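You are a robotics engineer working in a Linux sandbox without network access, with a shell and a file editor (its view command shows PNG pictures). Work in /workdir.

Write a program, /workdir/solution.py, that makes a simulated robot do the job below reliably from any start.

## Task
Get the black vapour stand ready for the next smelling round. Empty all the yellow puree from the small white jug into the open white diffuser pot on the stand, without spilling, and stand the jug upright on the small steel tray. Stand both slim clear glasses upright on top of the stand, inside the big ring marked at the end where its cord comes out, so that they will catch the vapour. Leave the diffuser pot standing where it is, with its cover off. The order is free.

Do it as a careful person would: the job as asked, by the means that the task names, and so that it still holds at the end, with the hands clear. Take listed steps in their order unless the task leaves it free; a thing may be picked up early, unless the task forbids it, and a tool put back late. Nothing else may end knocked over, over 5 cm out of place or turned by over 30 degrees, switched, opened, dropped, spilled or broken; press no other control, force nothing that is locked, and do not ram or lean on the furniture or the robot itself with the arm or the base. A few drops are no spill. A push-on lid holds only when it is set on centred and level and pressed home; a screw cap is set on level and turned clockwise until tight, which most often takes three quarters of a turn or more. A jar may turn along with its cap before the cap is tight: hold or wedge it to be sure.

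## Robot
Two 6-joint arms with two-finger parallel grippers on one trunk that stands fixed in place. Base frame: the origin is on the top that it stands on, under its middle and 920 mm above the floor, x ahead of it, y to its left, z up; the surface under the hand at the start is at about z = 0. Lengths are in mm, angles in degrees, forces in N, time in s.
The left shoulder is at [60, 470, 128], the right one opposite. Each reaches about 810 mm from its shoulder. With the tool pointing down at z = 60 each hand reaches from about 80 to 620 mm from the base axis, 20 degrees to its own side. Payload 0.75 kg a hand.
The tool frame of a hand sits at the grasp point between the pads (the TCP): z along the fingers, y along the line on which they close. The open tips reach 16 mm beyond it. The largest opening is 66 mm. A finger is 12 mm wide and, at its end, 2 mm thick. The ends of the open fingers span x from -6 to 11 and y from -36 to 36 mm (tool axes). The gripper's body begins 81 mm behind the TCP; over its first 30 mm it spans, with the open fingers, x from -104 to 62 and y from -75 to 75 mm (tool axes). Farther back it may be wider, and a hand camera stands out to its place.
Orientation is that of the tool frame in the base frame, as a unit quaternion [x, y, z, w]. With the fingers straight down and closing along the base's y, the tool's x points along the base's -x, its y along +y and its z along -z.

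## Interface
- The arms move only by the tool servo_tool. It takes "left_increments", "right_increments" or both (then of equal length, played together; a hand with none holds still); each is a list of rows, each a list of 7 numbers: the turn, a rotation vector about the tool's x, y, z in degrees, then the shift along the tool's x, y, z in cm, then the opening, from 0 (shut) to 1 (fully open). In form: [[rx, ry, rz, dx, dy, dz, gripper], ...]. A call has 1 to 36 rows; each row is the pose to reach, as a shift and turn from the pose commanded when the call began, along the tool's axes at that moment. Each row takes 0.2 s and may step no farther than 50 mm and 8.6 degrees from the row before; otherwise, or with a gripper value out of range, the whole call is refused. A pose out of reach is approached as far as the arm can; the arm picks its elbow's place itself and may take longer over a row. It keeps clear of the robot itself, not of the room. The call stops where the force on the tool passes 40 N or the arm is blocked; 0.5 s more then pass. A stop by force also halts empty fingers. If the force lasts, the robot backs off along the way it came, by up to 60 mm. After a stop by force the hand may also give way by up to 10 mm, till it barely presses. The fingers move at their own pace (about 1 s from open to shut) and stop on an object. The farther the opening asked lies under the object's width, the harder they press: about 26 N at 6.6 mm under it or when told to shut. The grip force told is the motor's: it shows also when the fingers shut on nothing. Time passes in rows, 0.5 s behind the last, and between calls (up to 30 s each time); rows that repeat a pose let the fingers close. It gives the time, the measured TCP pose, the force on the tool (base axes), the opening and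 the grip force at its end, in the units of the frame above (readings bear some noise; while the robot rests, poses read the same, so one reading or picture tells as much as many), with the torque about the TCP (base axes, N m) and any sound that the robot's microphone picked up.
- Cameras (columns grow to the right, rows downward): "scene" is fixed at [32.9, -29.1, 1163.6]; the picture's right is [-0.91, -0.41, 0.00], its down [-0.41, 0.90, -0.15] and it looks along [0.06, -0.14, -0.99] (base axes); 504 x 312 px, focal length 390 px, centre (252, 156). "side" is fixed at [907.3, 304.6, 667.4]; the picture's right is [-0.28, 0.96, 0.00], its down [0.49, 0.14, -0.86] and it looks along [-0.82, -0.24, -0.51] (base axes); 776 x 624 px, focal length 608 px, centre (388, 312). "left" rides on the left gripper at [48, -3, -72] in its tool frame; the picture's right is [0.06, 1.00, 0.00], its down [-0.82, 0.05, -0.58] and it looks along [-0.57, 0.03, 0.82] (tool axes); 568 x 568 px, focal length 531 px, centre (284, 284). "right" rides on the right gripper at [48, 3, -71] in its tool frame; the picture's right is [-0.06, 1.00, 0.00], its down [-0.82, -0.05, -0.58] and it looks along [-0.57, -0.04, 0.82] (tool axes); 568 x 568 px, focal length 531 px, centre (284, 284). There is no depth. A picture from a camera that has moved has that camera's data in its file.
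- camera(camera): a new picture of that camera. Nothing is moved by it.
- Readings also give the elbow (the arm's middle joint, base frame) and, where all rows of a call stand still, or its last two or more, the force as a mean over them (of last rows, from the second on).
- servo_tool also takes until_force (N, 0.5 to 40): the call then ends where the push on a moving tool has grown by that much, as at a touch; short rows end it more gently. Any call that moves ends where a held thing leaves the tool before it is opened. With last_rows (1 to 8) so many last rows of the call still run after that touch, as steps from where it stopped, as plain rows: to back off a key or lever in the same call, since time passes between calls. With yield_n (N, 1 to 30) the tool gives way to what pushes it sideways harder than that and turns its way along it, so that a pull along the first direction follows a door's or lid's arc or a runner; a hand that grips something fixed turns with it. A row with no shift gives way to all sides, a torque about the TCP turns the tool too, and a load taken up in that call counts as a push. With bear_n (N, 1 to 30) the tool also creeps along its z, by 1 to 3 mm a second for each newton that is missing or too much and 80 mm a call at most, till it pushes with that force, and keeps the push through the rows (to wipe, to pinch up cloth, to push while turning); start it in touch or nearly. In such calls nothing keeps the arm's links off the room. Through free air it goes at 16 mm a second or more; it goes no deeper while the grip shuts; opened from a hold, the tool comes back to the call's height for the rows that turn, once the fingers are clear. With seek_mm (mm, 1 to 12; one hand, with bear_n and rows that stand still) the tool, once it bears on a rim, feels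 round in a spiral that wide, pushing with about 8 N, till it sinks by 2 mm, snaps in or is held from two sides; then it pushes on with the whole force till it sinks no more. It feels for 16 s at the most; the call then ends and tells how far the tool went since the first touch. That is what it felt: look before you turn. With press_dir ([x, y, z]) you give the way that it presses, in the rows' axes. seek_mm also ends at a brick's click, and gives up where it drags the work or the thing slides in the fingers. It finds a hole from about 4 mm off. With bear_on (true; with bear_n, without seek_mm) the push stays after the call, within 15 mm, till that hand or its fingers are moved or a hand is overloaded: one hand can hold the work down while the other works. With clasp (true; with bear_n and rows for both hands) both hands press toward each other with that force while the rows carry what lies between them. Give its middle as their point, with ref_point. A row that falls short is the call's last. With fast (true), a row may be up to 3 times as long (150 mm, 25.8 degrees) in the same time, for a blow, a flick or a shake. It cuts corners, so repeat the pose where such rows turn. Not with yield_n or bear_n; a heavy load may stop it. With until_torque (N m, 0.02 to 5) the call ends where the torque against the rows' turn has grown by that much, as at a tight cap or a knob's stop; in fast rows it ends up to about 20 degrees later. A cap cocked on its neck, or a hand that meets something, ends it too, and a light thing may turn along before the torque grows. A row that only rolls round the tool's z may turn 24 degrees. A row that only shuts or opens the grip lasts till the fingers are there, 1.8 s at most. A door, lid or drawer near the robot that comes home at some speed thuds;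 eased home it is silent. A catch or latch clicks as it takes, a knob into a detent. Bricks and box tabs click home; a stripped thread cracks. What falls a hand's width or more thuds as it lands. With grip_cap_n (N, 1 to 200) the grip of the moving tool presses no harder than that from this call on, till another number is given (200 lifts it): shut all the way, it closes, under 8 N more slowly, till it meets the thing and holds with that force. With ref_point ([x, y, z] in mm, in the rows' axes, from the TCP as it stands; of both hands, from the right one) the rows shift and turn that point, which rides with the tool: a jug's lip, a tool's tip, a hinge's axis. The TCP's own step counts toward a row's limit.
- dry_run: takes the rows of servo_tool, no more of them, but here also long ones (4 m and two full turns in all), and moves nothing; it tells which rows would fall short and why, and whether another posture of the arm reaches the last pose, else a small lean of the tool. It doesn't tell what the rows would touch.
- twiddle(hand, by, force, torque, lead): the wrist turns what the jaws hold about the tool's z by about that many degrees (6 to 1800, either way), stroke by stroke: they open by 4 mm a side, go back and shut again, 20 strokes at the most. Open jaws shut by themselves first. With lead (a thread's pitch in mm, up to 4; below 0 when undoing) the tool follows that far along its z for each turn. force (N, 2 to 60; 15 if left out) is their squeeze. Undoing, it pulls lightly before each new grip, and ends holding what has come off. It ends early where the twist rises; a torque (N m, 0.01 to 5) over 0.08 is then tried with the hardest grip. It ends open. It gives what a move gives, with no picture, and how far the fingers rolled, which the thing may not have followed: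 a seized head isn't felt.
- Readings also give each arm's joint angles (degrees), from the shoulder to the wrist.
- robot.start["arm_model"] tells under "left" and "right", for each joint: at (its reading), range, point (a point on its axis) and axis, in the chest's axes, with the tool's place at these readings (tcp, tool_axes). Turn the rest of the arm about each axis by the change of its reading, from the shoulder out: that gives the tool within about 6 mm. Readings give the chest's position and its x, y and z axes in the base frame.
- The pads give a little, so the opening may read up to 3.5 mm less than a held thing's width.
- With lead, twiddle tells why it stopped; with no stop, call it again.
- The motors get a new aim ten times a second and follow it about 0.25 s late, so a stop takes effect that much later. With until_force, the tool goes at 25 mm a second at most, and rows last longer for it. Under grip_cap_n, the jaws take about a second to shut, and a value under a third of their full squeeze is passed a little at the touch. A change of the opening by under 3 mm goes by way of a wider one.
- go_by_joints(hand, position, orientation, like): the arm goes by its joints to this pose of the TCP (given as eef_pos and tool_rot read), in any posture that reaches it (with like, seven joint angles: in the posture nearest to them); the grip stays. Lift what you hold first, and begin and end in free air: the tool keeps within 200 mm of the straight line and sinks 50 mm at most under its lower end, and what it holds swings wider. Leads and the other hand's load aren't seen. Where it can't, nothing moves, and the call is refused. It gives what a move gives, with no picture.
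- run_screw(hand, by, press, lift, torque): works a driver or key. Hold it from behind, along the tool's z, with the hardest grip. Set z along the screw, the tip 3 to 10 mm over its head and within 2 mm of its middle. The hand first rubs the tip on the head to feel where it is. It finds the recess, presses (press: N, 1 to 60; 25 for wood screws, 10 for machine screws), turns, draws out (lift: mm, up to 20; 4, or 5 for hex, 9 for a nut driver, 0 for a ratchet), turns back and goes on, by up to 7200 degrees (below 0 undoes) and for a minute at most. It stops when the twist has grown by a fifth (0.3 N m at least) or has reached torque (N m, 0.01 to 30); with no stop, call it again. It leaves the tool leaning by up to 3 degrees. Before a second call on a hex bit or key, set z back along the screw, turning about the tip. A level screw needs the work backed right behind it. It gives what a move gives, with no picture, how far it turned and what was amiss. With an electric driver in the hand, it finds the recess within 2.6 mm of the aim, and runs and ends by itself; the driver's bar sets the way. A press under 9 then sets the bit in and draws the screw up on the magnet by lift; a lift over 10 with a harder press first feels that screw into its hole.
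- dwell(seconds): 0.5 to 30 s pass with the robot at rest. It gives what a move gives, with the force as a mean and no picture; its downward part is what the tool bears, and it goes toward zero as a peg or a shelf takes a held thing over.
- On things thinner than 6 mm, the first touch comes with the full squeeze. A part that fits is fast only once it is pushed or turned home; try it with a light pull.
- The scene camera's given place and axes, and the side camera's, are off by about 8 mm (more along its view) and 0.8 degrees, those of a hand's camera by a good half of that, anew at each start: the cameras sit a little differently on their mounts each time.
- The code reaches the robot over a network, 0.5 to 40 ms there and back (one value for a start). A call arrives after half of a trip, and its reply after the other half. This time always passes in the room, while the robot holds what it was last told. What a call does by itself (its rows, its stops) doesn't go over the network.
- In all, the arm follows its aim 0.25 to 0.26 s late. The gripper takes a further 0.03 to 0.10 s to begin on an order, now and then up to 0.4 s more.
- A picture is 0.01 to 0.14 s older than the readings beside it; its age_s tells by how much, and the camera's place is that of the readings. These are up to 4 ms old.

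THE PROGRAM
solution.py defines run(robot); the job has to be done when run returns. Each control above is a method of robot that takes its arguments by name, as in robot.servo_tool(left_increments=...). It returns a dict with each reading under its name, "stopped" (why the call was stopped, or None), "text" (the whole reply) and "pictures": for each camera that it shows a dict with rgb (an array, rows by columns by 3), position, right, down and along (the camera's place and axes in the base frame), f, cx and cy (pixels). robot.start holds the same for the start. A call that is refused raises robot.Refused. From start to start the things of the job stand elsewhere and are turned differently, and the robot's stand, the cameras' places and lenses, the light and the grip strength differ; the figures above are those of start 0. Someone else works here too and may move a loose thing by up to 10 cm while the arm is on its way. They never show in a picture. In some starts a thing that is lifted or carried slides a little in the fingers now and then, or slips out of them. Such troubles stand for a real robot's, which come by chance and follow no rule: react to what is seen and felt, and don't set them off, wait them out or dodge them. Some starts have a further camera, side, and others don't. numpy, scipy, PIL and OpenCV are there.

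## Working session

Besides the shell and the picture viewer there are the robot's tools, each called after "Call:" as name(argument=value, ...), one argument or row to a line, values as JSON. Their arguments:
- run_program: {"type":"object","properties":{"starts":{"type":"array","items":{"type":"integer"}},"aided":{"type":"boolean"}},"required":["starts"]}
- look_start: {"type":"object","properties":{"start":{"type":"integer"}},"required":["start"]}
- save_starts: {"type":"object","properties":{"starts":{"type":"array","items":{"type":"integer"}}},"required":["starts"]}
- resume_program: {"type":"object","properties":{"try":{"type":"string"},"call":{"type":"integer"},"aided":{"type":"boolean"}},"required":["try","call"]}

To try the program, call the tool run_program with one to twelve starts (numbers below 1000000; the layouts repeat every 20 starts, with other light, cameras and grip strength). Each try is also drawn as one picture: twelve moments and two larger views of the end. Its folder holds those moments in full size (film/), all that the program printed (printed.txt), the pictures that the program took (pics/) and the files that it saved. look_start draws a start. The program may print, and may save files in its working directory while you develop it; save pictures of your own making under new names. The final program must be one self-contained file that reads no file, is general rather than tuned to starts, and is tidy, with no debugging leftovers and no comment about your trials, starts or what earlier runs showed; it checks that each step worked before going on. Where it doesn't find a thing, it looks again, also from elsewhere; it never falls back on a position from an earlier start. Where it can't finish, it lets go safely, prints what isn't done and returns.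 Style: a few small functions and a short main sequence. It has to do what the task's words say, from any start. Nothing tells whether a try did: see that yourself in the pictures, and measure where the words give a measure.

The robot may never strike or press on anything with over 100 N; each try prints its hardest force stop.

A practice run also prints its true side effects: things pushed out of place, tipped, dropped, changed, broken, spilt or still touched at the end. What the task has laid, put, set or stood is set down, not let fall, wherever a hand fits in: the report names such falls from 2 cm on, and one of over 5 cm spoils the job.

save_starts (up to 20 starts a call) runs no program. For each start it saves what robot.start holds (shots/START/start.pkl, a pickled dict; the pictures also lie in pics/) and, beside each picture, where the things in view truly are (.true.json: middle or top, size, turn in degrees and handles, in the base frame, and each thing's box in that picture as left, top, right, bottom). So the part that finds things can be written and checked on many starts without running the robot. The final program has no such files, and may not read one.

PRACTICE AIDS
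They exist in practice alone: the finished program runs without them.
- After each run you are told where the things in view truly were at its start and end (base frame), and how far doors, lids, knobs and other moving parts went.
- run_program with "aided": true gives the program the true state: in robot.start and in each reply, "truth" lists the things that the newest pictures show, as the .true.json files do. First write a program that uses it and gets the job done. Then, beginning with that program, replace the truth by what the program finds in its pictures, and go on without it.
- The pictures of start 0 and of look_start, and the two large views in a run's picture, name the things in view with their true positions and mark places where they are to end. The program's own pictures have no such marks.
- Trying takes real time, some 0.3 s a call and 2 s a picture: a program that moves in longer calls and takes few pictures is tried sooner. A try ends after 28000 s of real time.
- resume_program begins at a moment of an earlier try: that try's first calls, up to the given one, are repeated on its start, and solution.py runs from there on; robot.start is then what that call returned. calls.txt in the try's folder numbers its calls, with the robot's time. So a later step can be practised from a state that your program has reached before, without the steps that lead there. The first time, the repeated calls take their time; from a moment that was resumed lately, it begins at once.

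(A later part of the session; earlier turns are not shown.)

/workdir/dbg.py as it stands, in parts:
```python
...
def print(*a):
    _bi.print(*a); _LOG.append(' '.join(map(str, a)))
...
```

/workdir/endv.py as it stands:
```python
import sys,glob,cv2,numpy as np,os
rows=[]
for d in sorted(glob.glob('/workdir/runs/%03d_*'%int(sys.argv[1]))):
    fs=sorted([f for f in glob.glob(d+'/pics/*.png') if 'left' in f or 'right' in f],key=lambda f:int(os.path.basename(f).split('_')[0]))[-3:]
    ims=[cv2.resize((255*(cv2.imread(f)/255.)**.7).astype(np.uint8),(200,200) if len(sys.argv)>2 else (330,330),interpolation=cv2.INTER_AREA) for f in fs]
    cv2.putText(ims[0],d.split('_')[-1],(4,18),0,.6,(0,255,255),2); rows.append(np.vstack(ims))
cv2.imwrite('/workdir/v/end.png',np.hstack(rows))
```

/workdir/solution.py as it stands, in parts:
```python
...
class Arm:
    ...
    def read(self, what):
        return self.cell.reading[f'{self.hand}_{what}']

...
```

Call:
run_program(
  starts=[250,251,252,253,254,255,256,257,258,259],
)

```text
start 250: the program ran to its end; ended at 332 s after 300 calls; force stops 0; side effects: none; picture: runs/060_start250/film.png
truly, at the start (base frame, mm): milk jug middle [94.0, -262.0, 50.0], turned 176.0 degrees; mist diffuser middle [296.0, 16.0, 114.0], turned 76.0 degrees; catch tray top [260.0, -210.0, 4.0], turned -90.0 degrees; aroma glass middle [139.0, 3.0, 49.0], turned 151.0 degrees; aroma glass middle [27.0, 174.0, 49.0], turned -105.0 degrees; diffuser cover middle [480.0, 330.0, 52.0], turned -90.0 degrees; pencil middle [280.0, 625.0, 4.0], turned -2.0 degrees; black tasting cup middle [585.0, 506.0, 50.0], turned -90.0 degrees; pear juice test tube middle [592.0, 387.0, 54.0], turned -92.0 degrees; grinder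 catch tray middle [260.0, -210.0, 7.0], turned -90.0 degrees; water test tube middle [591.0, 359.0, 54.0], turned -92.0 degrees; water test tube middle [590.0, 332.0, 54.0], turned -92.0 degrees; cherry juice test tube middle [615.0, 386.0, 54.0], turned -92.0 degrees; lime syrup test tube middle [614.0, 358.0, 54.0], turned -92.0 degrees; lime syrup test tube middle [613.0, 331.0, 54.0], turned -92.0 degrees; test tube rack middle [602.0, 358.0, 39.0], turned -92.0 degrees
truly, at the end (base frame, mm): milk jug middle [252.0, -198.0, 54.0], turned 112.0 degrees; mist diffuser middle [296.0, 16.0, 114.0], turned 76.0 degrees; catch tray top [260.0, -210.0, 4.0], turned -90.0 degrees; aroma glass middle [226.0, 39.0, 124.0], turned 141.0 degrees; aroma glass middle [295.0, 88.0, 124.0], turned -92.0 degrees; black photo camera middle [275.0, -568.0, 56.0], turned -165.0 degrees; diffuser cover middle [480.0, 330.0, 52.0], turned -90.0 degrees; pencil middle [280.0, 625.0, 4.0], turned -2.0 degrees; black tasting cup middle [585.0, 506.0, 50.0], turned -90.0 degrees; black vapour stand cord middle [456.0, -486.0, -48.0]; pear juice test tube middle [592.0, 387.0, 54.0], turned -92.0 degrees; pear juice test tube middle [607.0, -496.0, 54.0], turned -91.0 degrees; water test tube middle [591.0, 359.0, 54.0], turned -92.0 degrees; water test tube middle [607.0, -524.0, 54.0], turned -91.0 degrees; water test tube middle [606.0, -551.0, 54.0], turned -91.0 degrees; water test tube middle [590.0, 332.0, 54.0], turned -92.0 degrees
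truly, parts that move: first mist switch turns from 0 (shut) to 50 (open) degrees: -0 at the start, -0 to -0 on the way, -0 at the end; second mist switch turns from 0 (shut) to 50 (open) degrees: -0 at the start, -0 to -0 on the way, -0 at the end
All done.

start 251: the program ran to its end; ended at 282 s after 260 calls; force stops 0; side effects: none; picture: runs/060_start251/film.png
truly, at the start (base frame, mm): milk jug middle [38.0, -167.0, 50.0], turned -64.0 degrees; mist diffuser middle [289.0, 99.0, 114.0], turned -2.0 degrees; catch tray top [230.0, -220.0, 4.0], turned -122.0 degrees; aroma glass middle [49.0, 88.0, 49.0], turned 7.0 degrees; second vapour ring top [296.0, 23.0, 75.0], turned -90.0 degrees; aroma glass middle [142.0, 173.0, 49.0], turned 143.0 degrees; black photo camera middle [275.0, -568.0, 56.0], turned -165.0 degrees; diffuser cover middle [480.0, 330.0, 52.0], turned -90.0 degrees; pencil middle [280.0, 625.0, 4.0], turned -2.0 degrees; first mist switch middle [187.0, 230.0, 30.0], turned to -0.0 degrees (shut 0.0, open 50.0); black tasting cup middle [585.0, 506.0, 50.0], turned -90.0 degrees; pear juice test tube middle [592.0, 387.0, 54.0], turned -92.0 degrees; black vapour stand cord middle [456.0, -486.0, -48.0]; pear juice test tube middle [607.0, -496.0, 54.0], turned -91.0 degrees; water test tube middle [591.0, 359.0, 54.0], turned -92.0 degrees; grinder catch tray middle [230.0, -220.0, 7.0], turned -122.0 degrees
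truly, at the end (base frame, mm): milk jug middle [228.0, -235.0, 54.0], turned -103.0 degrees; mist diffuser middle [289.0, 99.0, 114.0], turned -2.0 degrees; catch tray top [231.0, -219.0, 4.0], turned -122.0 degrees; aroma glass middle [248.0, 32.0, 124.0], turned 57.0 degrees; second vapour ring top [296.0, 23.0, 75.0], turned -90.0 degrees; aroma glass middle [338.0, 33.0, 124.0], turned 114.0 degrees; black photo camera middle [275.0, -568.0, 56.0], turned -165.0 degrees; diffuser cover middle [480.0, 330.0, 52.0], turned -90.0 degrees; pencil middle [280.0, 625.0, 4.0], turned -2.0 degrees; black vapour stand cord middle [456.0, -486.0, -48.0]; black tasting cup middle [585.0, 506.0, 50.0], turned -90.0 degrees; first mist switch middle [187.0, 230.0, 30.0], turned to -0.0 degrees (shut 0.0, open 50.0); pear juice test tube middle [607.0, -496.0, 54.0], turned -91.0 degrees; water test tube middle [607.0, -524.0, 54.0], turned -91.0 degrees; pear juice test tube middle [592.0, 387.0, 54.0], turned -92.0 degrees; water test tube middle [606.0, -551.0, 54.0], turned -91.0 degrees
truly, parts that move: first mist switch turns from 0 (shut) to 50 (open) degrees: -0 at the start, -0 to -0 on the way, -0 at the end; second mist switch turns from 0 (shut) to 50 (open) degrees: -0 at the start, -0 to -0 on the way, -0 at the end
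All done.

start 252: the program ran to its end; ended at 343 s after 312 calls; force stops 0; side effects: none; picture: runs/060_start252/film.png
truly, at the start (base frame, mm): milk jug middle [99.0, -167.0, 50.0], turned 73.0 degrees; mist diffuser middle [244.0, 140.0, 114.0], turned -37.0 degrees; catch tray top [253.0, -181.0, 4.0], turned 176.0 degrees; aroma glass middle [67.0, 86.0, 49.0], turned -72.0 degrees; second vapour ring top [296.0, 123.0, 75.0], turned -90.0 degrees; aroma glass middle [137.0, 297.0, 49.0], turned 103.0 degrees; black photo camera middle [275.0, -468.0, 56.0], turned -165.0 degrees; diffuser cover middle [480.0, 430.0, 52.0], turned -90.0 degrees; first mist switch middle [187.0, 330.0, 30.0], turned to -0.0 degrees (shut 0.0, open 50.0); black vapour stand middle [296.0, 230.0, 43.0], turned -90.0 degrees; water test tube middle [591.0, 459.0, 54.0], turned -92.0 degrees; pear juice test tube middle [592.0, 487.0, 54.0], turned -92.0 degrees; water test tube middle [590.0, 432.0, 54.0], turned -92.0 degrees; water test tube middle [606.0, -451.0, 54.0], turned -91.0 degrees; pencil middle [280.0, 725.0, 4.0], turned -2.0 degrees; water test tube middle [607.0, -424.0, 54.0], turned -91.0 degrees
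truly, at the end (base frame, mm): milk jug middle [251.0, -163.0, 54.0], turned 94.0 degrees; mist diffuser middle [244.0, 140.0, 114.0], turned -37.0 degrees; aroma glass middle [294.0, 74.0, 124.0], turned -41.0 degrees; second vapour ring top [296.0, 123.0, 75.0], turned -90.0 degrees; aroma glass middle [325.0, 157.0, 124.0], turned 153.0 degrees; black photo camera middle [275.0, -468.0, 56.0], turned -165.0 degrees; diffuser cover middle [480.0, 430.0, 52.0], turned -90.0 degrees; first mist switch middle [187.0, 330.0, 30.0], turned to -0.0 degrees (shut 0.0, open 50.0); black vapour stand middle [296.0, 230.0, 43.0], turned -90.0 degrees; water test tube middle [591.0, 459.0, 54.0], turned -92.0 degrees; water test tube middle [590.0, 432.0, 54.0], turned -92.0 degrees; pear juice test tube middle [592.0, 487.0, 54.0], turned -92.0 degrees; water test tube middle [606.0, -451.0, 54.0], turned -91.0 degrees; water test tube middle [607.0, -424.0, 54.0], turned -91.0 degrees; black vapour stand cord middle [456.0, -386.0, -48.0]; lime syrup test tube middle [614.0, 458.0, 54.0], turned -92.0 degrees
truly, parts that move: first mist switch turns from 0 (shut) to 50 (open) degrees: -0 at the start, -0 to -0 on the way, -0 at the end; second mist switch turns from 0 (shut) to 50 (open) degrees: -0 at the start, -0 to -0 on the way, -0 at the end
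All done.

start 253: the program ran to its end; ended at 325 s after 293 calls; force stops 0; side effects: none; picture: runs/060_start253/film.png
truly, at the start (base frame, mm): milk jug middle [9.0, -302.0, 50.0], turned 8.0 degrees; mist diffuser middle [254.0, -132.0, 114.0], turned -141.0 degrees; catch tray top [266.0, -516.0, 4.0], turned -178.0 degrees; aroma glass middle [-2.0, -165.0, 49.0], turned 156.0 degrees; second vapour ring top [296.0, -177.0, 75.0], turned -90.0 degrees; aroma glass middle [75.0, -66.0, 49.0], turned 165.0 degrees; pencil middle [280.0, 425.0, 4.0], turned -2.0 degrees; judge 3 score sheet middle [321.0, 575.0, 3.0]; judge 3 clipboard middle [330.0, 575.0, 7.0], turned -89.0 degrees; judge 3 clipboard clip middle [450.0, 577.0, 8.0], turned to 1.2 degrees (shut 0.0, open 34.0); water test tube middle [590.0, 503.0, 54.0], turned -88.0 degrees; water test tube middle [589.0, 531.0, 54.0], turned -88.0 degrees; pear juice test tube middle [588.0, 558.0, 54.0], turned -88.0 degrees; lime syrup test tube middle [613.0, 504.0, 54.0], turned -88.0 degrees; lime syrup test tube middle [612.0, 531.0, 54.0], turned -88.0 degrees; cherry juice test tube middle [611.0, 559.0, 54.0], turned -88.0 degrees
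truly, at the end (base frame, mm): milk jug middle [276.0, -518.0, 54.0], turned -14.0 degrees; mist diffuser middle [254.0, -132.0, 114.0], turned -141.0 degrees; catch tray top [265.0, -515.0, 4.0], turned -178.0 degrees; aroma glass middle [265.0, -216.0, 124.0], turned 147.0 degrees; aroma glass middle [337.0, -152.0, 124.0], turned 155.0 degrees; pencil middle [280.0, 425.0, 4.0], turned -2.0 degrees; grinder catch tray middle [265.0, -515.0, 7.0], turned -178.0 degrees; judge 3 score sheet middle [321.0, 575.0, 3.0]; judge 3 clipboard middle [330.0, 575.0, 7.0], turned -89.0 degrees; judge 3 clipboard clip middle [450.0, 577.0, 8.0], turned to 1.2 degrees (shut 0.0, open 34.0); water test tube middle [590.0, 503.0, 54.0], turned -88.0 degrees; water test tube middle [589.0, 531.0, 54.0], turned -88.0 degrees; pear juice test tube middle [588.0, 558.0, 54.0], turned -88.0 degrees; lime syrup test tube middle [613.0, 504.0, 54.0], turned -88.0 degrees; lime syrup test tube middle [612.0, 531.0, 54.0], turned -88.0 degrees; cherry juice test tube middle [611.0, 559.0, 54.0], turned -88.0 degrees
truly, parts that move: judge 3 clipboard clip turns from 0 (shut) to 34 (open) degrees: 1.2 at the start, 1.2 to 1.2 on the way, 1.2 at the end; second mist switch turns from 0 (shut) to 50 (open) degrees: -0 at the start, -0 to -0 on the way, -0 at the end; first mist switch turns from 0 (shut) to 50 (open) degrees: -0 at the start, -0 to -0 on the way, -0 at the end
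All done.

start 254: the program ran to its end; ended at 291 s after 272 calls; force stops 0; side effects: none; picture: runs/060_start254/film.png
truly, at the start (base frame, mm): milk jug middle [23.0, -179.0, 50.0], turned -102.0 degrees; mist diffuser middle [285.0, -9.0, 114.0], turned -130.0 degrees; catch tray top [247.0, -232.0, 4.0], turned -176.0 degrees; aroma glass middle [15.0, 102.0, 49.0], turned 82.0 degrees; second vapour ring top [296.0, 23.0, 75.0], turned -90.0 degrees; aroma glass middle [55.0, 165.0, 49.0], turned 162.0 degrees; black photo camera middle [275.0, -568.0, 56.0], turned -165.0 degrees; diffuser cover middle [480.0, 330.0, 52.0], turned -90.0 degrees; pencil middle [280.0, 625.0, 4.0], turned -2.0 degrees; black tasting cup middle [585.0, 506.0, 50.0], turned -90.0 degrees; grinder catch tray middle [247.0, -232.0, 7.0], turned -176.0 degrees; black vapour stand cord middle [456.0, -486.0, -48.0]; pear juice test tube middle [592.0, 387.0, 54.0], turned -92.0 degrees; pear juice test tube middle [607.0, -496.0, 54.0], turned -91.0 degrees; water test tube middle [591.0, 359.0, 54.0], turned -92.0 degrees; water test tube middle [607.0, -524.0, 54.0], turned -91.0 degrees
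truly, at the end (base frame, mm): milk jug middle [238.0, -217.0, 54.0], turned 120.0 degrees; mist diffuser middle [285.0, -9.0, 114.0], turned -130.0 degrees; aroma glass middle [355.0, 36.0, 124.0], turned 151.0 degrees; second vapour ring top [296.0, 23.0, 75.0], turned -90.0 degrees; aroma glass middle [294.0, 72.0, 124.0], turned 152.0 degrees; black photo camera middle [275.0, -568.0, 56.0], turned -165.0 degrees; diffuser cover middle [480.0, 330.0, 52.0], turned -90.0 degrees; first mist switch middle [187.0, 230.0, 30.0], turned to -0.0 degrees (shut 0.0, open 50.0); black tasting cup middle [585.0, 506.0, 50.0], turned -90.0 degrees; grinder catch tray middle [247.0, -232.0, 7.0], turned -176.0 degrees; black vapour stand cord middle [456.0, -486.0, -48.0]; pear juice test tube middle [592.0, 387.0, 54.0], turned -92.0 degrees; water test tube middle [591.0, 359.0, 54.0], turned -92.0 degrees; pear juice test tube middle [607.0, -496.0, 54.0], turned -91.0 degrees; water test tube middle [607.0, -524.0, 54.0], turned -91.0 degrees; water test tube middle [606.0, -551.0, 54.0], turned -91.0 degrees
truly, parts that move: second mist switch turns from 0 (shut) to 50 (open) degrees: -0 at the start, -0 to -0 on the way, -0 at the end; first mist switch turns from 0 (shut) to 50 (open) degrees: -0 at the start, -0 to -0 on the way, -0 at the end
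All done.

start 255: the program ran to its end; ended at 276 s after 261 calls; force stops 0; side effects: none; picture: runs/060_start255/film.png
truly, at the start (base frame, mm): milk jug middle [3.0, -153.0, 50.0], turned -62.0 degrees; mist diffuser middle [345.0, 43.0, 114.0], turned -177.0 degrees; catch tray top [256.0, -237.0, 4.0], turned -87.0 degrees; aroma glass middle [143.0, 108.0, 49.0], turned 22.0 degrees; second vapour ring top [296.0, 23.0, 75.0], turned -90.0 degrees; aroma glass middle [91.0, 226.0, 49.0], turned -127.0 degrees; black photo camera middle [275.0, -568.0, 56.0], turned -165.0 degrees; diffuser cover middle [480.0, 330.0, 52.0], turned -90.0 degrees; pencil middle [280.0, 625.0, 4.0], turned -2.0 degrees; first mist switch middle [187.0, 230.0, 30.0], turned to -0.0 degrees (shut 0.0, open 50.0); grinder catch tray middle [256.0, -237.0, 7.0], turned -87.0 degrees; black tasting cup middle [585.0, 506.0, 50.0], turned -90.0 degrees; black vapour stand cord middle [456.0, -486.0, -48.0]; pear juice test tube middle [592.0, 387.0, 54.0], turned -92.0 degrees; pear juice test tube middle [607.0, -496.0, 54.0], turned -91.0 degrees; water test tube middle [607.0, -524.0, 54.0], turned -91.0 degrees
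truly, at the end (base frame, mm): milk jug middle [252.0, -253.0, 54.0], turned -109.0 degrees; mist diffuser middle [345.0, 43.0, 114.0], turned -177.0 degrees; aroma glass middle [258.0, -17.0, 124.0], turned -47.0 degrees; second vapour ring top [296.0, 23.0, 75.0], turned -90.0 degrees; aroma glass middle [253.0, 51.0, 124.0], turned -53.0 degrees; black photo camera middle [275.0, -568.0, 56.0], turned -165.0 degrees; diffuser cover middle [480.0, 330.0, 52.0], turned -90.0 degrees; pencil middle [280.0, 625.0, 4.0], turned -2.0 degrees; black tasting cup middle [585.0, 506.0, 50.0], turned -90.0 degrees; first mist switch middle [187.0, 230.0, 30.0], turned to -0.0 degrees (shut 0.0, open 50.0); grinder catch tray middle [256.0, -237.0, 7.0], turned -87.0 degrees; pear juice test tube middle [592.0, 387.0, 54.0], turned -92.0 degrees; black vapour stand cord middle [456.0, -486.0, -48.0]; water test tube middle [591.0, 359.0, 54.0], turned -92.0 degrees; pear juice test tube middle [607.0, -496.0, 54.0], turned -91.0 degrees; water test tube middle [607.0, -524.0, 54.0], turned -91.0 degrees
truly, parts that move: first mist switch turns from 0 (shut) to 50 (open) degrees: -0 at the start, -0 to -0 on the way, -0 at the end; second mist switch turns from 0 (shut) to 50 (open) degrees: -0 at the start, -0 to -0 on the way, -0 at the end
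All done.

start 256: the program ran to its end; ended at 286 s after 275 calls; force stops 0; side effects: none; picture: runs/060_start256/film.png
truly, at the start (base frame, mm): milk jug middle [111.0, -120.0, 50.0], turned 14.0 degrees; mist diffuser middle [327.0, 182.0, 114.0], turned -27.0 degrees; catch tray top [260.0, -110.0, 4.0], turned -90.0 degrees; aroma glass middle [80.0, 84.0, 49.0], turned 53.0 degrees; second vapour ring top [296.0, 123.0, 75.0], turned -90.0 degrees; aroma glass middle [129.0, 240.0, 49.0], turned 16.0 degrees; black photo camera middle [275.0, -468.0, 56.0], turned -165.0 degrees; diffuser cover middle [480.0, 430.0, 52.0], turned -90.0 degrees; first mist switch middle [187.0, 330.0, 30.0], turned to -0.0 degrees (shut 0.0, open 50.0); black vapour stand middle [296.0, 230.0, 43.0], turned -90.0 degrees; water test tube middle [591.0, 459.0, 54.0], turned -92.0 degrees; water test tube middle [590.0, 432.0, 54.0], turned -92.0 degrees; pear juice test tube middle [592.0, 487.0, 54.0], turned -92.0 degrees; water test tube middle [606.0, -451.0, 54.0], turned -91.0 degrees; water test tube middle [607.0, -424.0, 54.0], turned -91.0 degrees; black vapour stand cord middle [456.0, -386.0, -48.0]
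truly, at the end (base frame, mm): milk jug middle [275.0, -104.0, 54.0], turned 16.0 degrees; mist diffuser middle [327.0, 182.0, 114.0], turned -27.0 degrees; catch tray top [260.0, -110.0, 4.0], turned -90.0 degrees; aroma glass middle [254.0, 99.0, 124.0], turned 64.0 degrees; second vapour ring top [296.0, 123.0, 75.0], turned -90.0 degrees; aroma glass middle [312.0, 79.0, 124.0], turned 6.0 degrees; black photo camera middle [275.0, -468.0, 56.0], turned -165.0 degrees; diffuser cover middle [480.0, 430.0, 52.0], turned -90.0 degrees; first mist switch middle [187.0, 330.0, 30.0], turned to -0.0 degrees (shut 0.0, open 50.0); black vapour stand middle [296.0, 230.0, 43.0], turned -90.0 degrees; water test tube middle [591.0, 459.0, 54.0], turned -92.0 degrees; pear juice test tube middle [592.0, 487.0, 54.0], turned -92.0 degrees; water test tube middle [590.0, 432.0, 54.0], turned -92.0 degrees; water test tube middle [606.0, -451.0, 54.0], turned -91.0 degrees; water test tube middle [607.0, -424.0, 54.0], turned -91.0 degrees; black vapour stand cord middle [456.0, -386.0, -48.0]
truly, parts that move: first mist switch turns from 0 (shut) to 50 (open) degrees: -0 at the start, -0 to -0 on the way, -0 at the end; second mist switch turns from 0 (shut) to 50 (open) degrees: -0 at the start, -0 to -0 on the way, -0 at the end
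All done.

start 257: the program ran to its end; ended at 308 s after 290 calls; force stops 0; side effects: none; picture: runs/060_start257/film.png
truly, at the start (base frame, mm): milk jug middle [111.0, -137.0, 50.0], turned -159.0 degrees; mist diffuser middle [328.0, 116.0, 114.0], turned -159.0 degrees; catch tray top [268.0, -73.0, 4.0], turned 1.0 degrees; aroma glass middle [80.0, 62.0, 49.0], turned 130.0 degrees; second vapour ring top [296.0, 123.0, 75.0], turned -90.0 degrees; aroma glass middle [118.0, 255.0, 49.0], turned 80.0 degrees; black photo camera middle [275.0, -468.0, 56.0], turned -165.0 degrees; diffuser cover middle [480.0, 430.0, 52.0], turned -90.0 degrees; black vapour stand middle [296.0, 230.0, 43.0], turned -90.0 degrees; water test tube middle [591.0, 459.0, 54.0], turned -92.0 degrees; pear juice test tube middle [592.0, 487.0, 54.0], turned -92.0 degrees; water test tube middle [590.0, 432.0, 54.0], turned -92.0 degrees; water test tube middle [606.0, -451.0, 54.0], turned -91.0 degrees; pencil middle [280.0, 725.0, 4.0], turned -2.0 degrees; water test tube middle [607.0, -424.0, 54.0], turned -91.0 degrees; black vapour stand cord middle [456.0, -386.0, -48.0]
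truly, at the end (base frame, mm): milk jug middle [259.0, -86.0, 54.0], turned -129.0 degrees; mist diffuser middle [328.0, 116.0, 114.0], turned -159.0 degrees; aroma glass middle [295.0, 185.0, 124.0], turned 132.0 degrees; second vapour ring top [296.0, 123.0, 75.0], turned -90.0 degrees; aroma glass middle [248.0, 128.0, 124.0], turned 112.0 degrees; black photo camera middle [275.0, -468.0, 56.0], turned -165.0 degrees; diffuser cover middle [480.0, 430.0, 52.0], turned -90.0 degrees; black vapour stand middle [296.0, 230.0, 43.0], turned -90.0 degrees; water test tube middle [591.0, 459.0, 54.0], turned -92.0 degrees; water test tube middle [590.0, 432.0, 54.0], turned -92.0 degrees; water test tube middle [606.0, -451.0, 54.0], turned -91.0 degrees; water test tube middle [607.0, -424.0, 54.0], turned -91.0 degrees; black vapour stand cord middle [456.0, -386.0, -48.0]; pear juice test tube middle [607.0, -396.0, 54.0], turned -91.0 degrees; lime syrup test tube middle [613.0, 431.0, 54.0], turned -92.0 degrees; pencil middle [280.0, 725.0, 4.0], turned -2.0 degrees
truly, parts that move: second mist switch turns from 0 (shut) to 50 (open) degrees: -0 at the start, -0 to -0 on the way, -0 at the end; first mist switch turns from 0 (shut) to 50 (open) degrees: -0 at the start, -0 to -0 on the way, -0 at the end
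All done.

start 258: the program ran to its end; ended at 286 s after 266 calls; force stops 0; side effects: none; picture: runs/060_start258/film.png
truly, at the start (base frame, mm): milk jug middle [94.0, -136.0, 50.0], turned -144.0 degrees; mist diffuser middle [295.0, 40.0, 114.0], turned 125.0 degrees; catch tray top [260.0, -261.0, 4.0], turned -5.0 degrees; aroma glass middle [141.0, 12.0, 49.0], turned -61.0 degrees; second vapour ring top [296.0, 73.0, 75.0], turned -90.0 degrees; aroma glass middle [37.0, 188.0, 49.0], turned 13.0 degrees; black photo camera middle [275.0, -518.0, 56.0], turned -165.0 degrees; diffuser cover middle [480.0, 380.0, 52.0], turned -90.0 degrees; pencil middle [280.0, 675.0, 4.0], turned -2.0 degrees; grinder catch tray middle [260.0, -261.0, 7.0], turned -5.0 degrees; pear juice test tube middle [592.0, 437.0, 54.0], turned -92.0 degrees; water test tube middle [591.0, 409.0, 54.0], turned -92.0 degrees; water test tube middle [590.0, 382.0, 54.0], turned -92.0 degrees; black vapour stand middle [296.0, 180.0, 43.0], turned -90.0 degrees; black vapour stand cord middle [456.0, -436.0, -48.0]; water test tube middle [607.0, -474.0, 54.0], turned -91.0 degrees
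truly, at the end (base frame, mm): milk jug middle [251.0, -247.0, 54.0], turned 106.0 degrees; mist diffuser middle [295.0, 40.0, 114.0], turned 125.0 degrees; catch tray top [260.0, -261.0, 4.0], turned -5.0 degrees; aroma glass middle [293.0, 125.0, 124.0], turned 2.0 degrees; second vapour ring top [296.0, 73.0, 75.0], turned -90.0 degrees; aroma glass middle [342.0, 106.0, 124.0], turned 119.0 degrees; black photo camera middle [275.0, -518.0, 56.0], turned -165.0 degrees; diffuser cover middle [480.0, 380.0, 52.0], turned -90.0 degrees; pencil middle [280.0, 675.0, 4.0], turned -2.0 degrees; grinder catch tray middle [260.0, -261.0, 7.0], turned -5.0 degrees; pear juice test tube middle [592.0, 437.0, 54.0], turned -92.0 degrees; water test tube middle [591.0, 409.0, 54.0], turned -92.0 degrees; water test tube middle [590.0, 382.0, 54.0], turned -92.0 degrees; black vapour stand cord middle [456.0, -436.0, -48.0]; black vapour stand middle [296.0, 180.0, 43.0], turned -90.0 degrees; black tasting cup middle [585.0, 556.0, 50.0], turned -90.0 degrees
truly, parts that move: second mist switch turns from 0 (shut) to 50 (open) degrees: -0 at the start, -0 to -0 on the way, -0 at the end; first mist switch turns from 0 (shut) to 50 (open) degrees: -0 at the start, -0 to -0 on the way, -0 at the end
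All done.

start 259: the program ran to its end; ended at 283 s after 257 calls; force stops 0; side effects: none; picture: runs/060_start259/film.png
truly, at the start (base frame, mm): milk jug middle [109.0, -228.0, 50.0], turned 89.0 degrees; mist diffuser middle [283.0, 101.0, 114.0], turned 143.0 degrees; catch tray top [253.0, -260.0, 4.0], turned -26.0 degrees; aroma glass middle [97.0, -33.0, 49.0], turned -160.0 degrees; second vapour ring top [296.0, 23.0, 75.0], turned -90.0 degrees; aroma glass middle [85.0, 55.0, 49.0], turned -50.0 degrees; diffuser cover middle [480.0, 330.0, 52.0], turned -90.0 degrees; pencil middle [280.0, 625.0, 4.0], turned -2.0 degrees; first mist switch middle [187.0, 230.0, 30.0], turned to -0.0 degrees (shut 0.0, open 50.0); black tasting cup middle [585.0, 506.0, 50.0], turned -90.0 degrees; grinder catch tray middle [253.0, -260.0, 7.0], turned -26.0 degrees; pear juice test tube middle [592.0, 387.0, 54.0], turned -92.0 degrees; water test tube middle [591.0, 359.0, 54.0], turned -92.0 degrees; water test tube middle [590.0, 332.0, 54.0], turned -92.0 degrees; cherry juice test tube middle [615.0, 386.0, 54.0], turned -92.0 degrees; lime syrup test tube middle [614.0, 358.0, 54.0], turned -92.0 degrees
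truly, at the end (base frame, mm): milk jug middle [245.0, -251.0, 54.0], turned 110.0 degrees; mist diffuser middle [283.0, 101.0, 114.0], turned 143.0 degrees; catch tray top [253.0, -260.0, 4.0], turned -26.0 degrees; aroma glass middle [273.0, -41.0, 124.0], turned -174.0 degrees; second vapour ring top [296.0, 23.0, 75.0], turned -90.0 degrees; aroma glass middle [239.0, 34.0, 124.0], turned -19.0 degrees; black photo camera middle [275.0, -568.0, 56.0], turned -165.0 degrees; diffuser cover middle [480.0, 330.0, 52.0], turned -90.0 degrees; pencil middle [280.0, 625.0, 4.0], turned -2.0 degrees; grinder catch tray middle [253.0, -260.0, 7.0], turned -26.0 degrees; black vapour stand cord middle [456.0, -486.0, -48.0]; pear juice test tube middle [607.0, -496.0, 54.0], turned -91.0 degrees; first mist switch middle [187.0, 230.0, 30.0], turned to -0.0 degrees (shut 0.0, open 50.0); black tasting cup middle [585.0, 506.0, 50.0], turned -90.0 degrees; water test tube middle [607.0, -524.0, 54.0], turned -91.0 degrees; water test tube middle [606.0, -551.0, 54.0], turned -91.0 degrees
truly, parts that move: first mist switch turns from 0 (shut) to 50 (open) degrees: -0 at the start, -0 to -0 on the way, -0 at the end; second mist switch turns from 0 (shut) to 50 (open) degrees: -0 at the start, -0 to -0 on the way, -0 at the end
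All done.
```

```bash
cd /workdir && python3 endv.py 60 && for d in runs/060_*; do echo "== $d"; cat $d/printed.txt; done; python3 - <<'E'
import cv2
im=cv2.imread('/workdir/v/end.png'); print(im.shape)
cv2.imwrite('/workdir/v/endA.png',im[:,:1650]); cv2.imwrite('/workdir/v/endB.png',im[:,1650:])
E
```

```text
== runs/060_start250
All done.
== runs/060_start251
All done.
== runs/060_start252
All done.
== runs/060_start253
All done.
== runs/060_start254
All done.
== runs/060_start255
All done.
== runs/060_start256
All done.
== runs/060_start257
All done.
== runs/060_start258
All done.
== runs/060_start259
All done.
(990, 3300, 3)
```

View /workdir/v/endA.png

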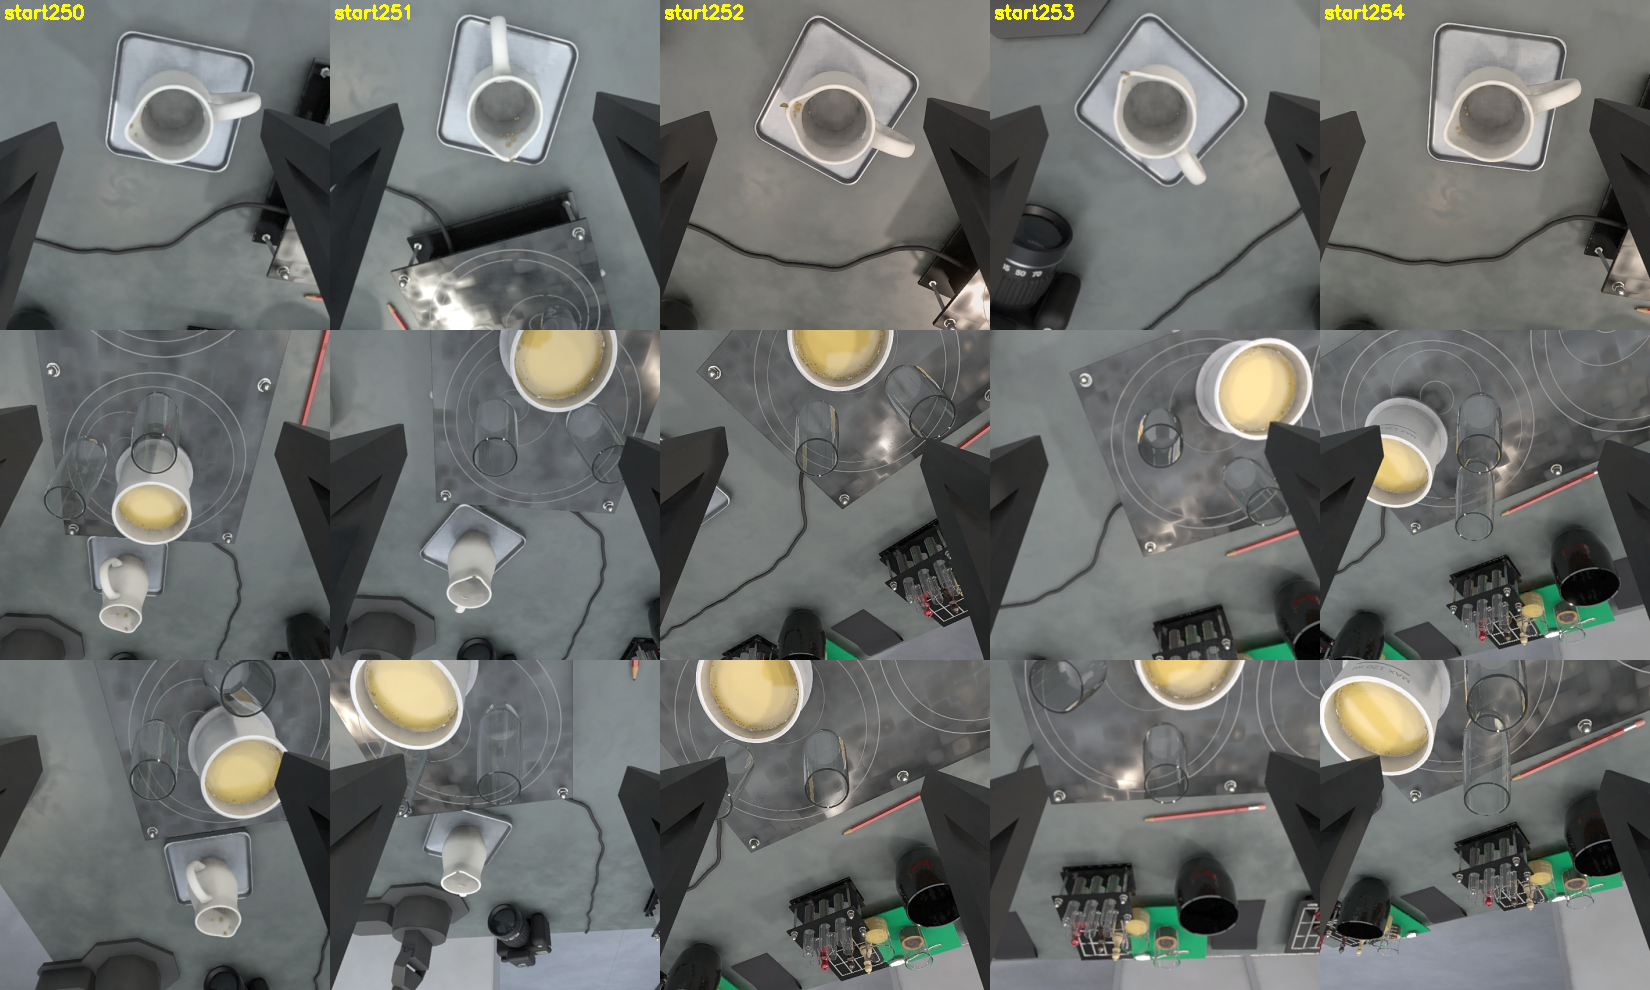

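View /workdir/v/endB.png

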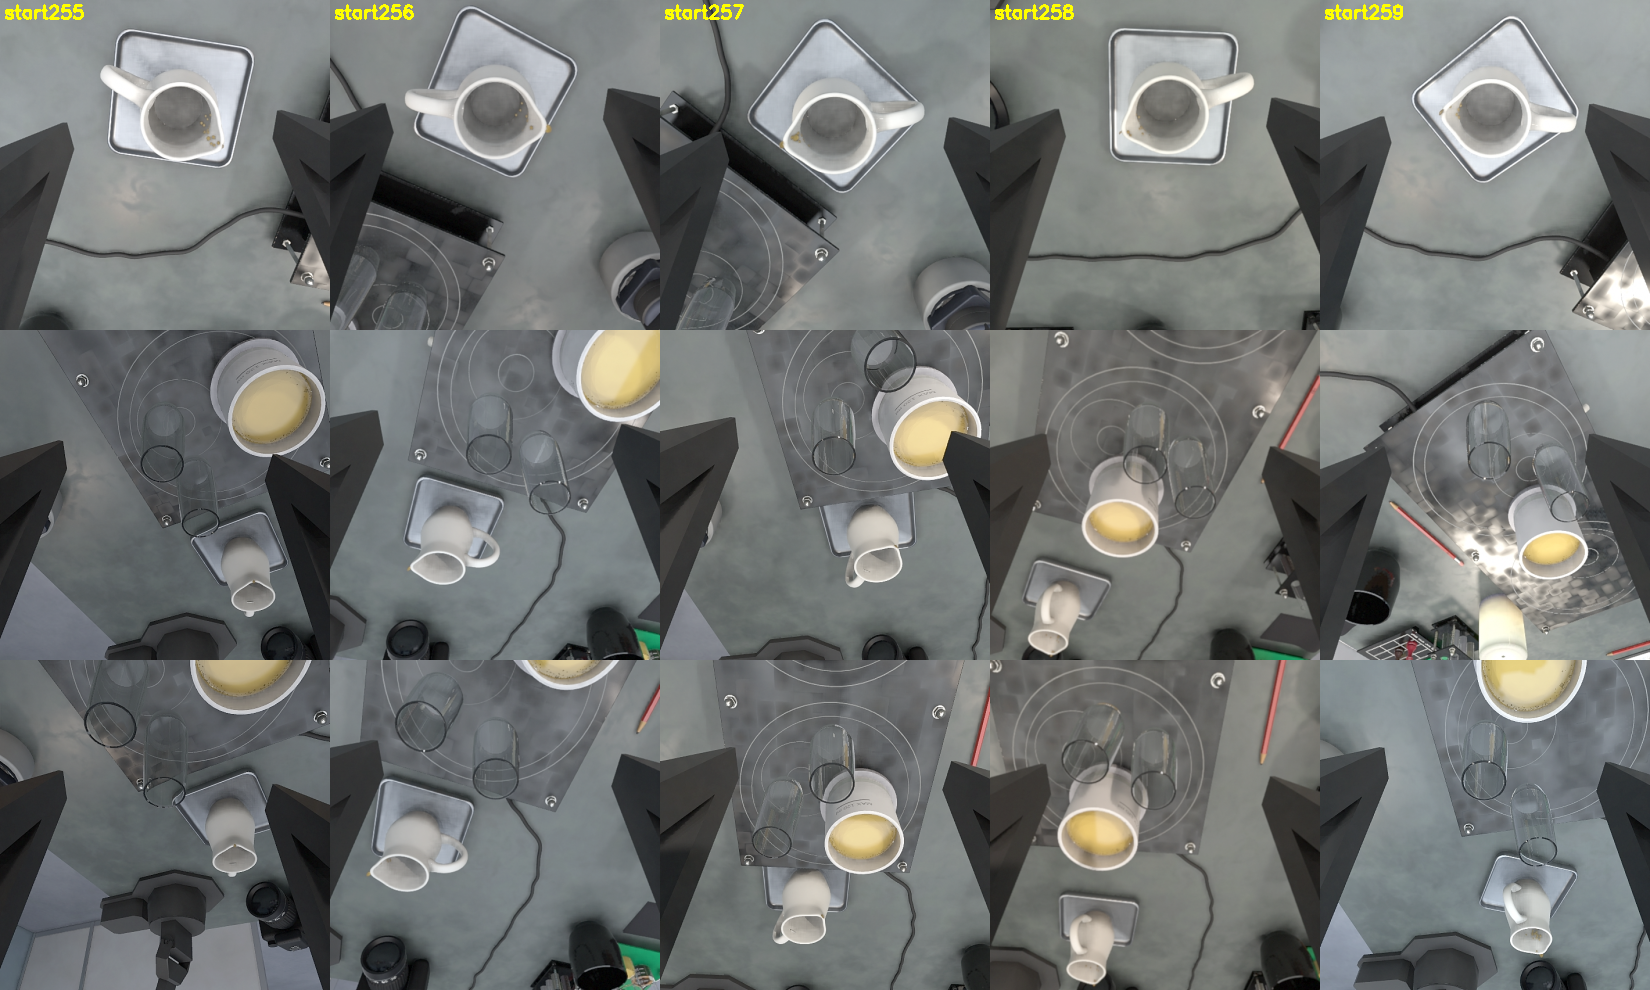

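```bash
cd /workdir && python3 - <<'E'
import numpy as np
D={250:((296,23),[(226,39),(295,88)],(260,-210),(252,-198)),
251:((296,23),[(248,32),(338,33)],(231,-219),(228,-235)),
252:((296,123),[(294,74),(325,157)],(253,-181),(251,-163)),
253:((296,-177),[(265,-216),(337,-152)],(265,-515),(276,-518)),
254:((296,23),[(355,36),(294,72)],(247,-232),(238,-217)),
255:((296,23),[(258,-17),(253,51)],(256,-237),(252,-253)),
256:((296,123),[(254,99),(312,79)],(260,-110),(275,-104)),
257:((296,123),[(295,185),(248,128)],(268,-73),(259,-86)),
258:((296,73),[(293,125),(342,106)],(260,-261),(251,-247)),
259:((296,23),[(273,-41),(239,34)],(253,-260),(245,-251))}
for k,(r,g,t,j) in D.items():
    print(k,[round(float(np.hypot(*(np.array(x)-r)))) for x in g],round(float(np.hypot(*(np.array(t)-j)))))
E
python3 -m pyflakes solution.py 2>&1 | head; python3 -c "import ast;ast.parse(open('solution.py').read())"; grep -nE "open\(|imwrite|imread|truth|pickle|np\.load|np\.save|DEBUG|debug|start [0-9]|trial" solution.py; grep -n "print(" solution.py; grep -nE "^import|^from" solution.py; tail -60 solution.py; grep -il "slip\|left the\|thud" runs/060_*/calls.txt runs/059_*/calls.txt
```

```text
250 [72, 65] 14
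251 [49, 43] 16
252 [49, 45] 18
253 [50, 48] 11
254 [60, 49] 17
255 [55, 51] 16
256 [48, 47] 16
257 [62, 48] 16
258 [52, 57] 17
259 [68, 58] 12
python3.13: No module named pyflakes
1374:            print(f'{goal}: {trouble}')
1388:    print('Not done: ' + '; '.join(undone) if undone else 'All done.')
5:from itertools import product
7:import cv2
8:import numpy as np
9:from numpy.linalg import inv, norm
10:from scipy.sparse.csgraph import dijkstra
11:from scipy.spatial.transform import Rotation
def serve_glass(cell, name):
    """Look at the glass and stand it in the ring, or else somewhere handier; gives whether it stood there already."""
    find(cell, name)
    glass, ring = cell.things[name], cell.things['stand'] @ RING
    if is_standing(glass) and apart(glass, ring) < 78 and glass[2, 3] > PLATE / 2 and name not in cell.fallen:
        return True
    glance(cell, 'pot')
    if not (move_glass(cell, name, *ring_places(cell, name)) or move_glass(cell, name, *spare_places(cell, name, ring))
            or move_glass(cell, name, *laying_places(cell, name))):
        raise Cramped(f'no hand can take the {name}')
    return False


# ---------------------------------------------------------------- the job

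GLASSES = 'first glass', 'second glass'
GOALS = [('empty the jug and stand it on the tray', serve_jug)] + [
    (f'stand the {name} in the ring', serve_glass, name) for name in GLASSES]


def survey(cell):
    if not cell.overview:
        take_bearings(cell)
    for name in ('tray', 'jug', *GLASSES):
        if name not in cell.things:
            find(cell, name)
    return True


def park(cell):
    for arm in cell.arms:
        arm.travel(PARKED)
    return True


def achieve(cell, goal, step, *arguments):
    """Repeat a step till it reports that its goal is met, getting out of any trouble in between."""
    troubles = []
    for _ in range(6):
        cell.enough = max(ENOUGH - 3 * troubles.count(Cramped), SCANT)
        try:
            recover(cell)
            if step(cell, *arguments):
                return True
        except Trouble as trouble:
            print(f'{goal}: {trouble}')
            troubles.append(type(trouble))
        if troubles.count(Lost) == 2:
            break
    return False


def run(robot):
    cell, undone = Cell(robot), [goal[0] for goal in GOALS]
    if achieve(cell, 'find the things', survey):
        for _ in ('do', 'check'):
            undone = [goal[0] for goal in GOALS if not achieve(cell, *goal)]
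    if not achieve(cell, 'get the hands clear', park):
        undone.append('get the hands clear')
    print('Not done: ' + '; '.join(undone) if undone else 'All done.')
```

View /workdir/runs/060_start250/film.png

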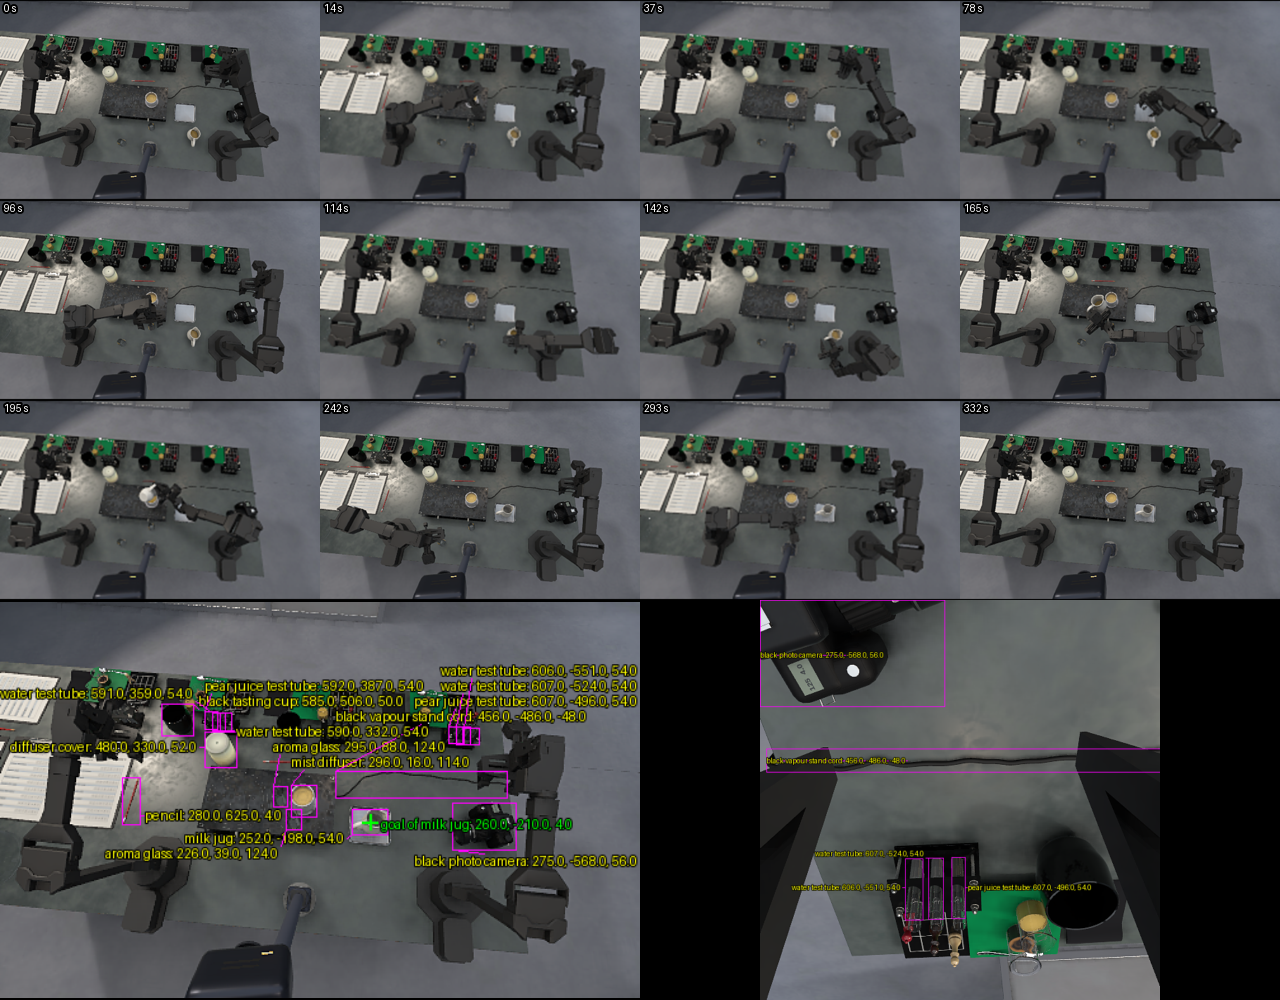

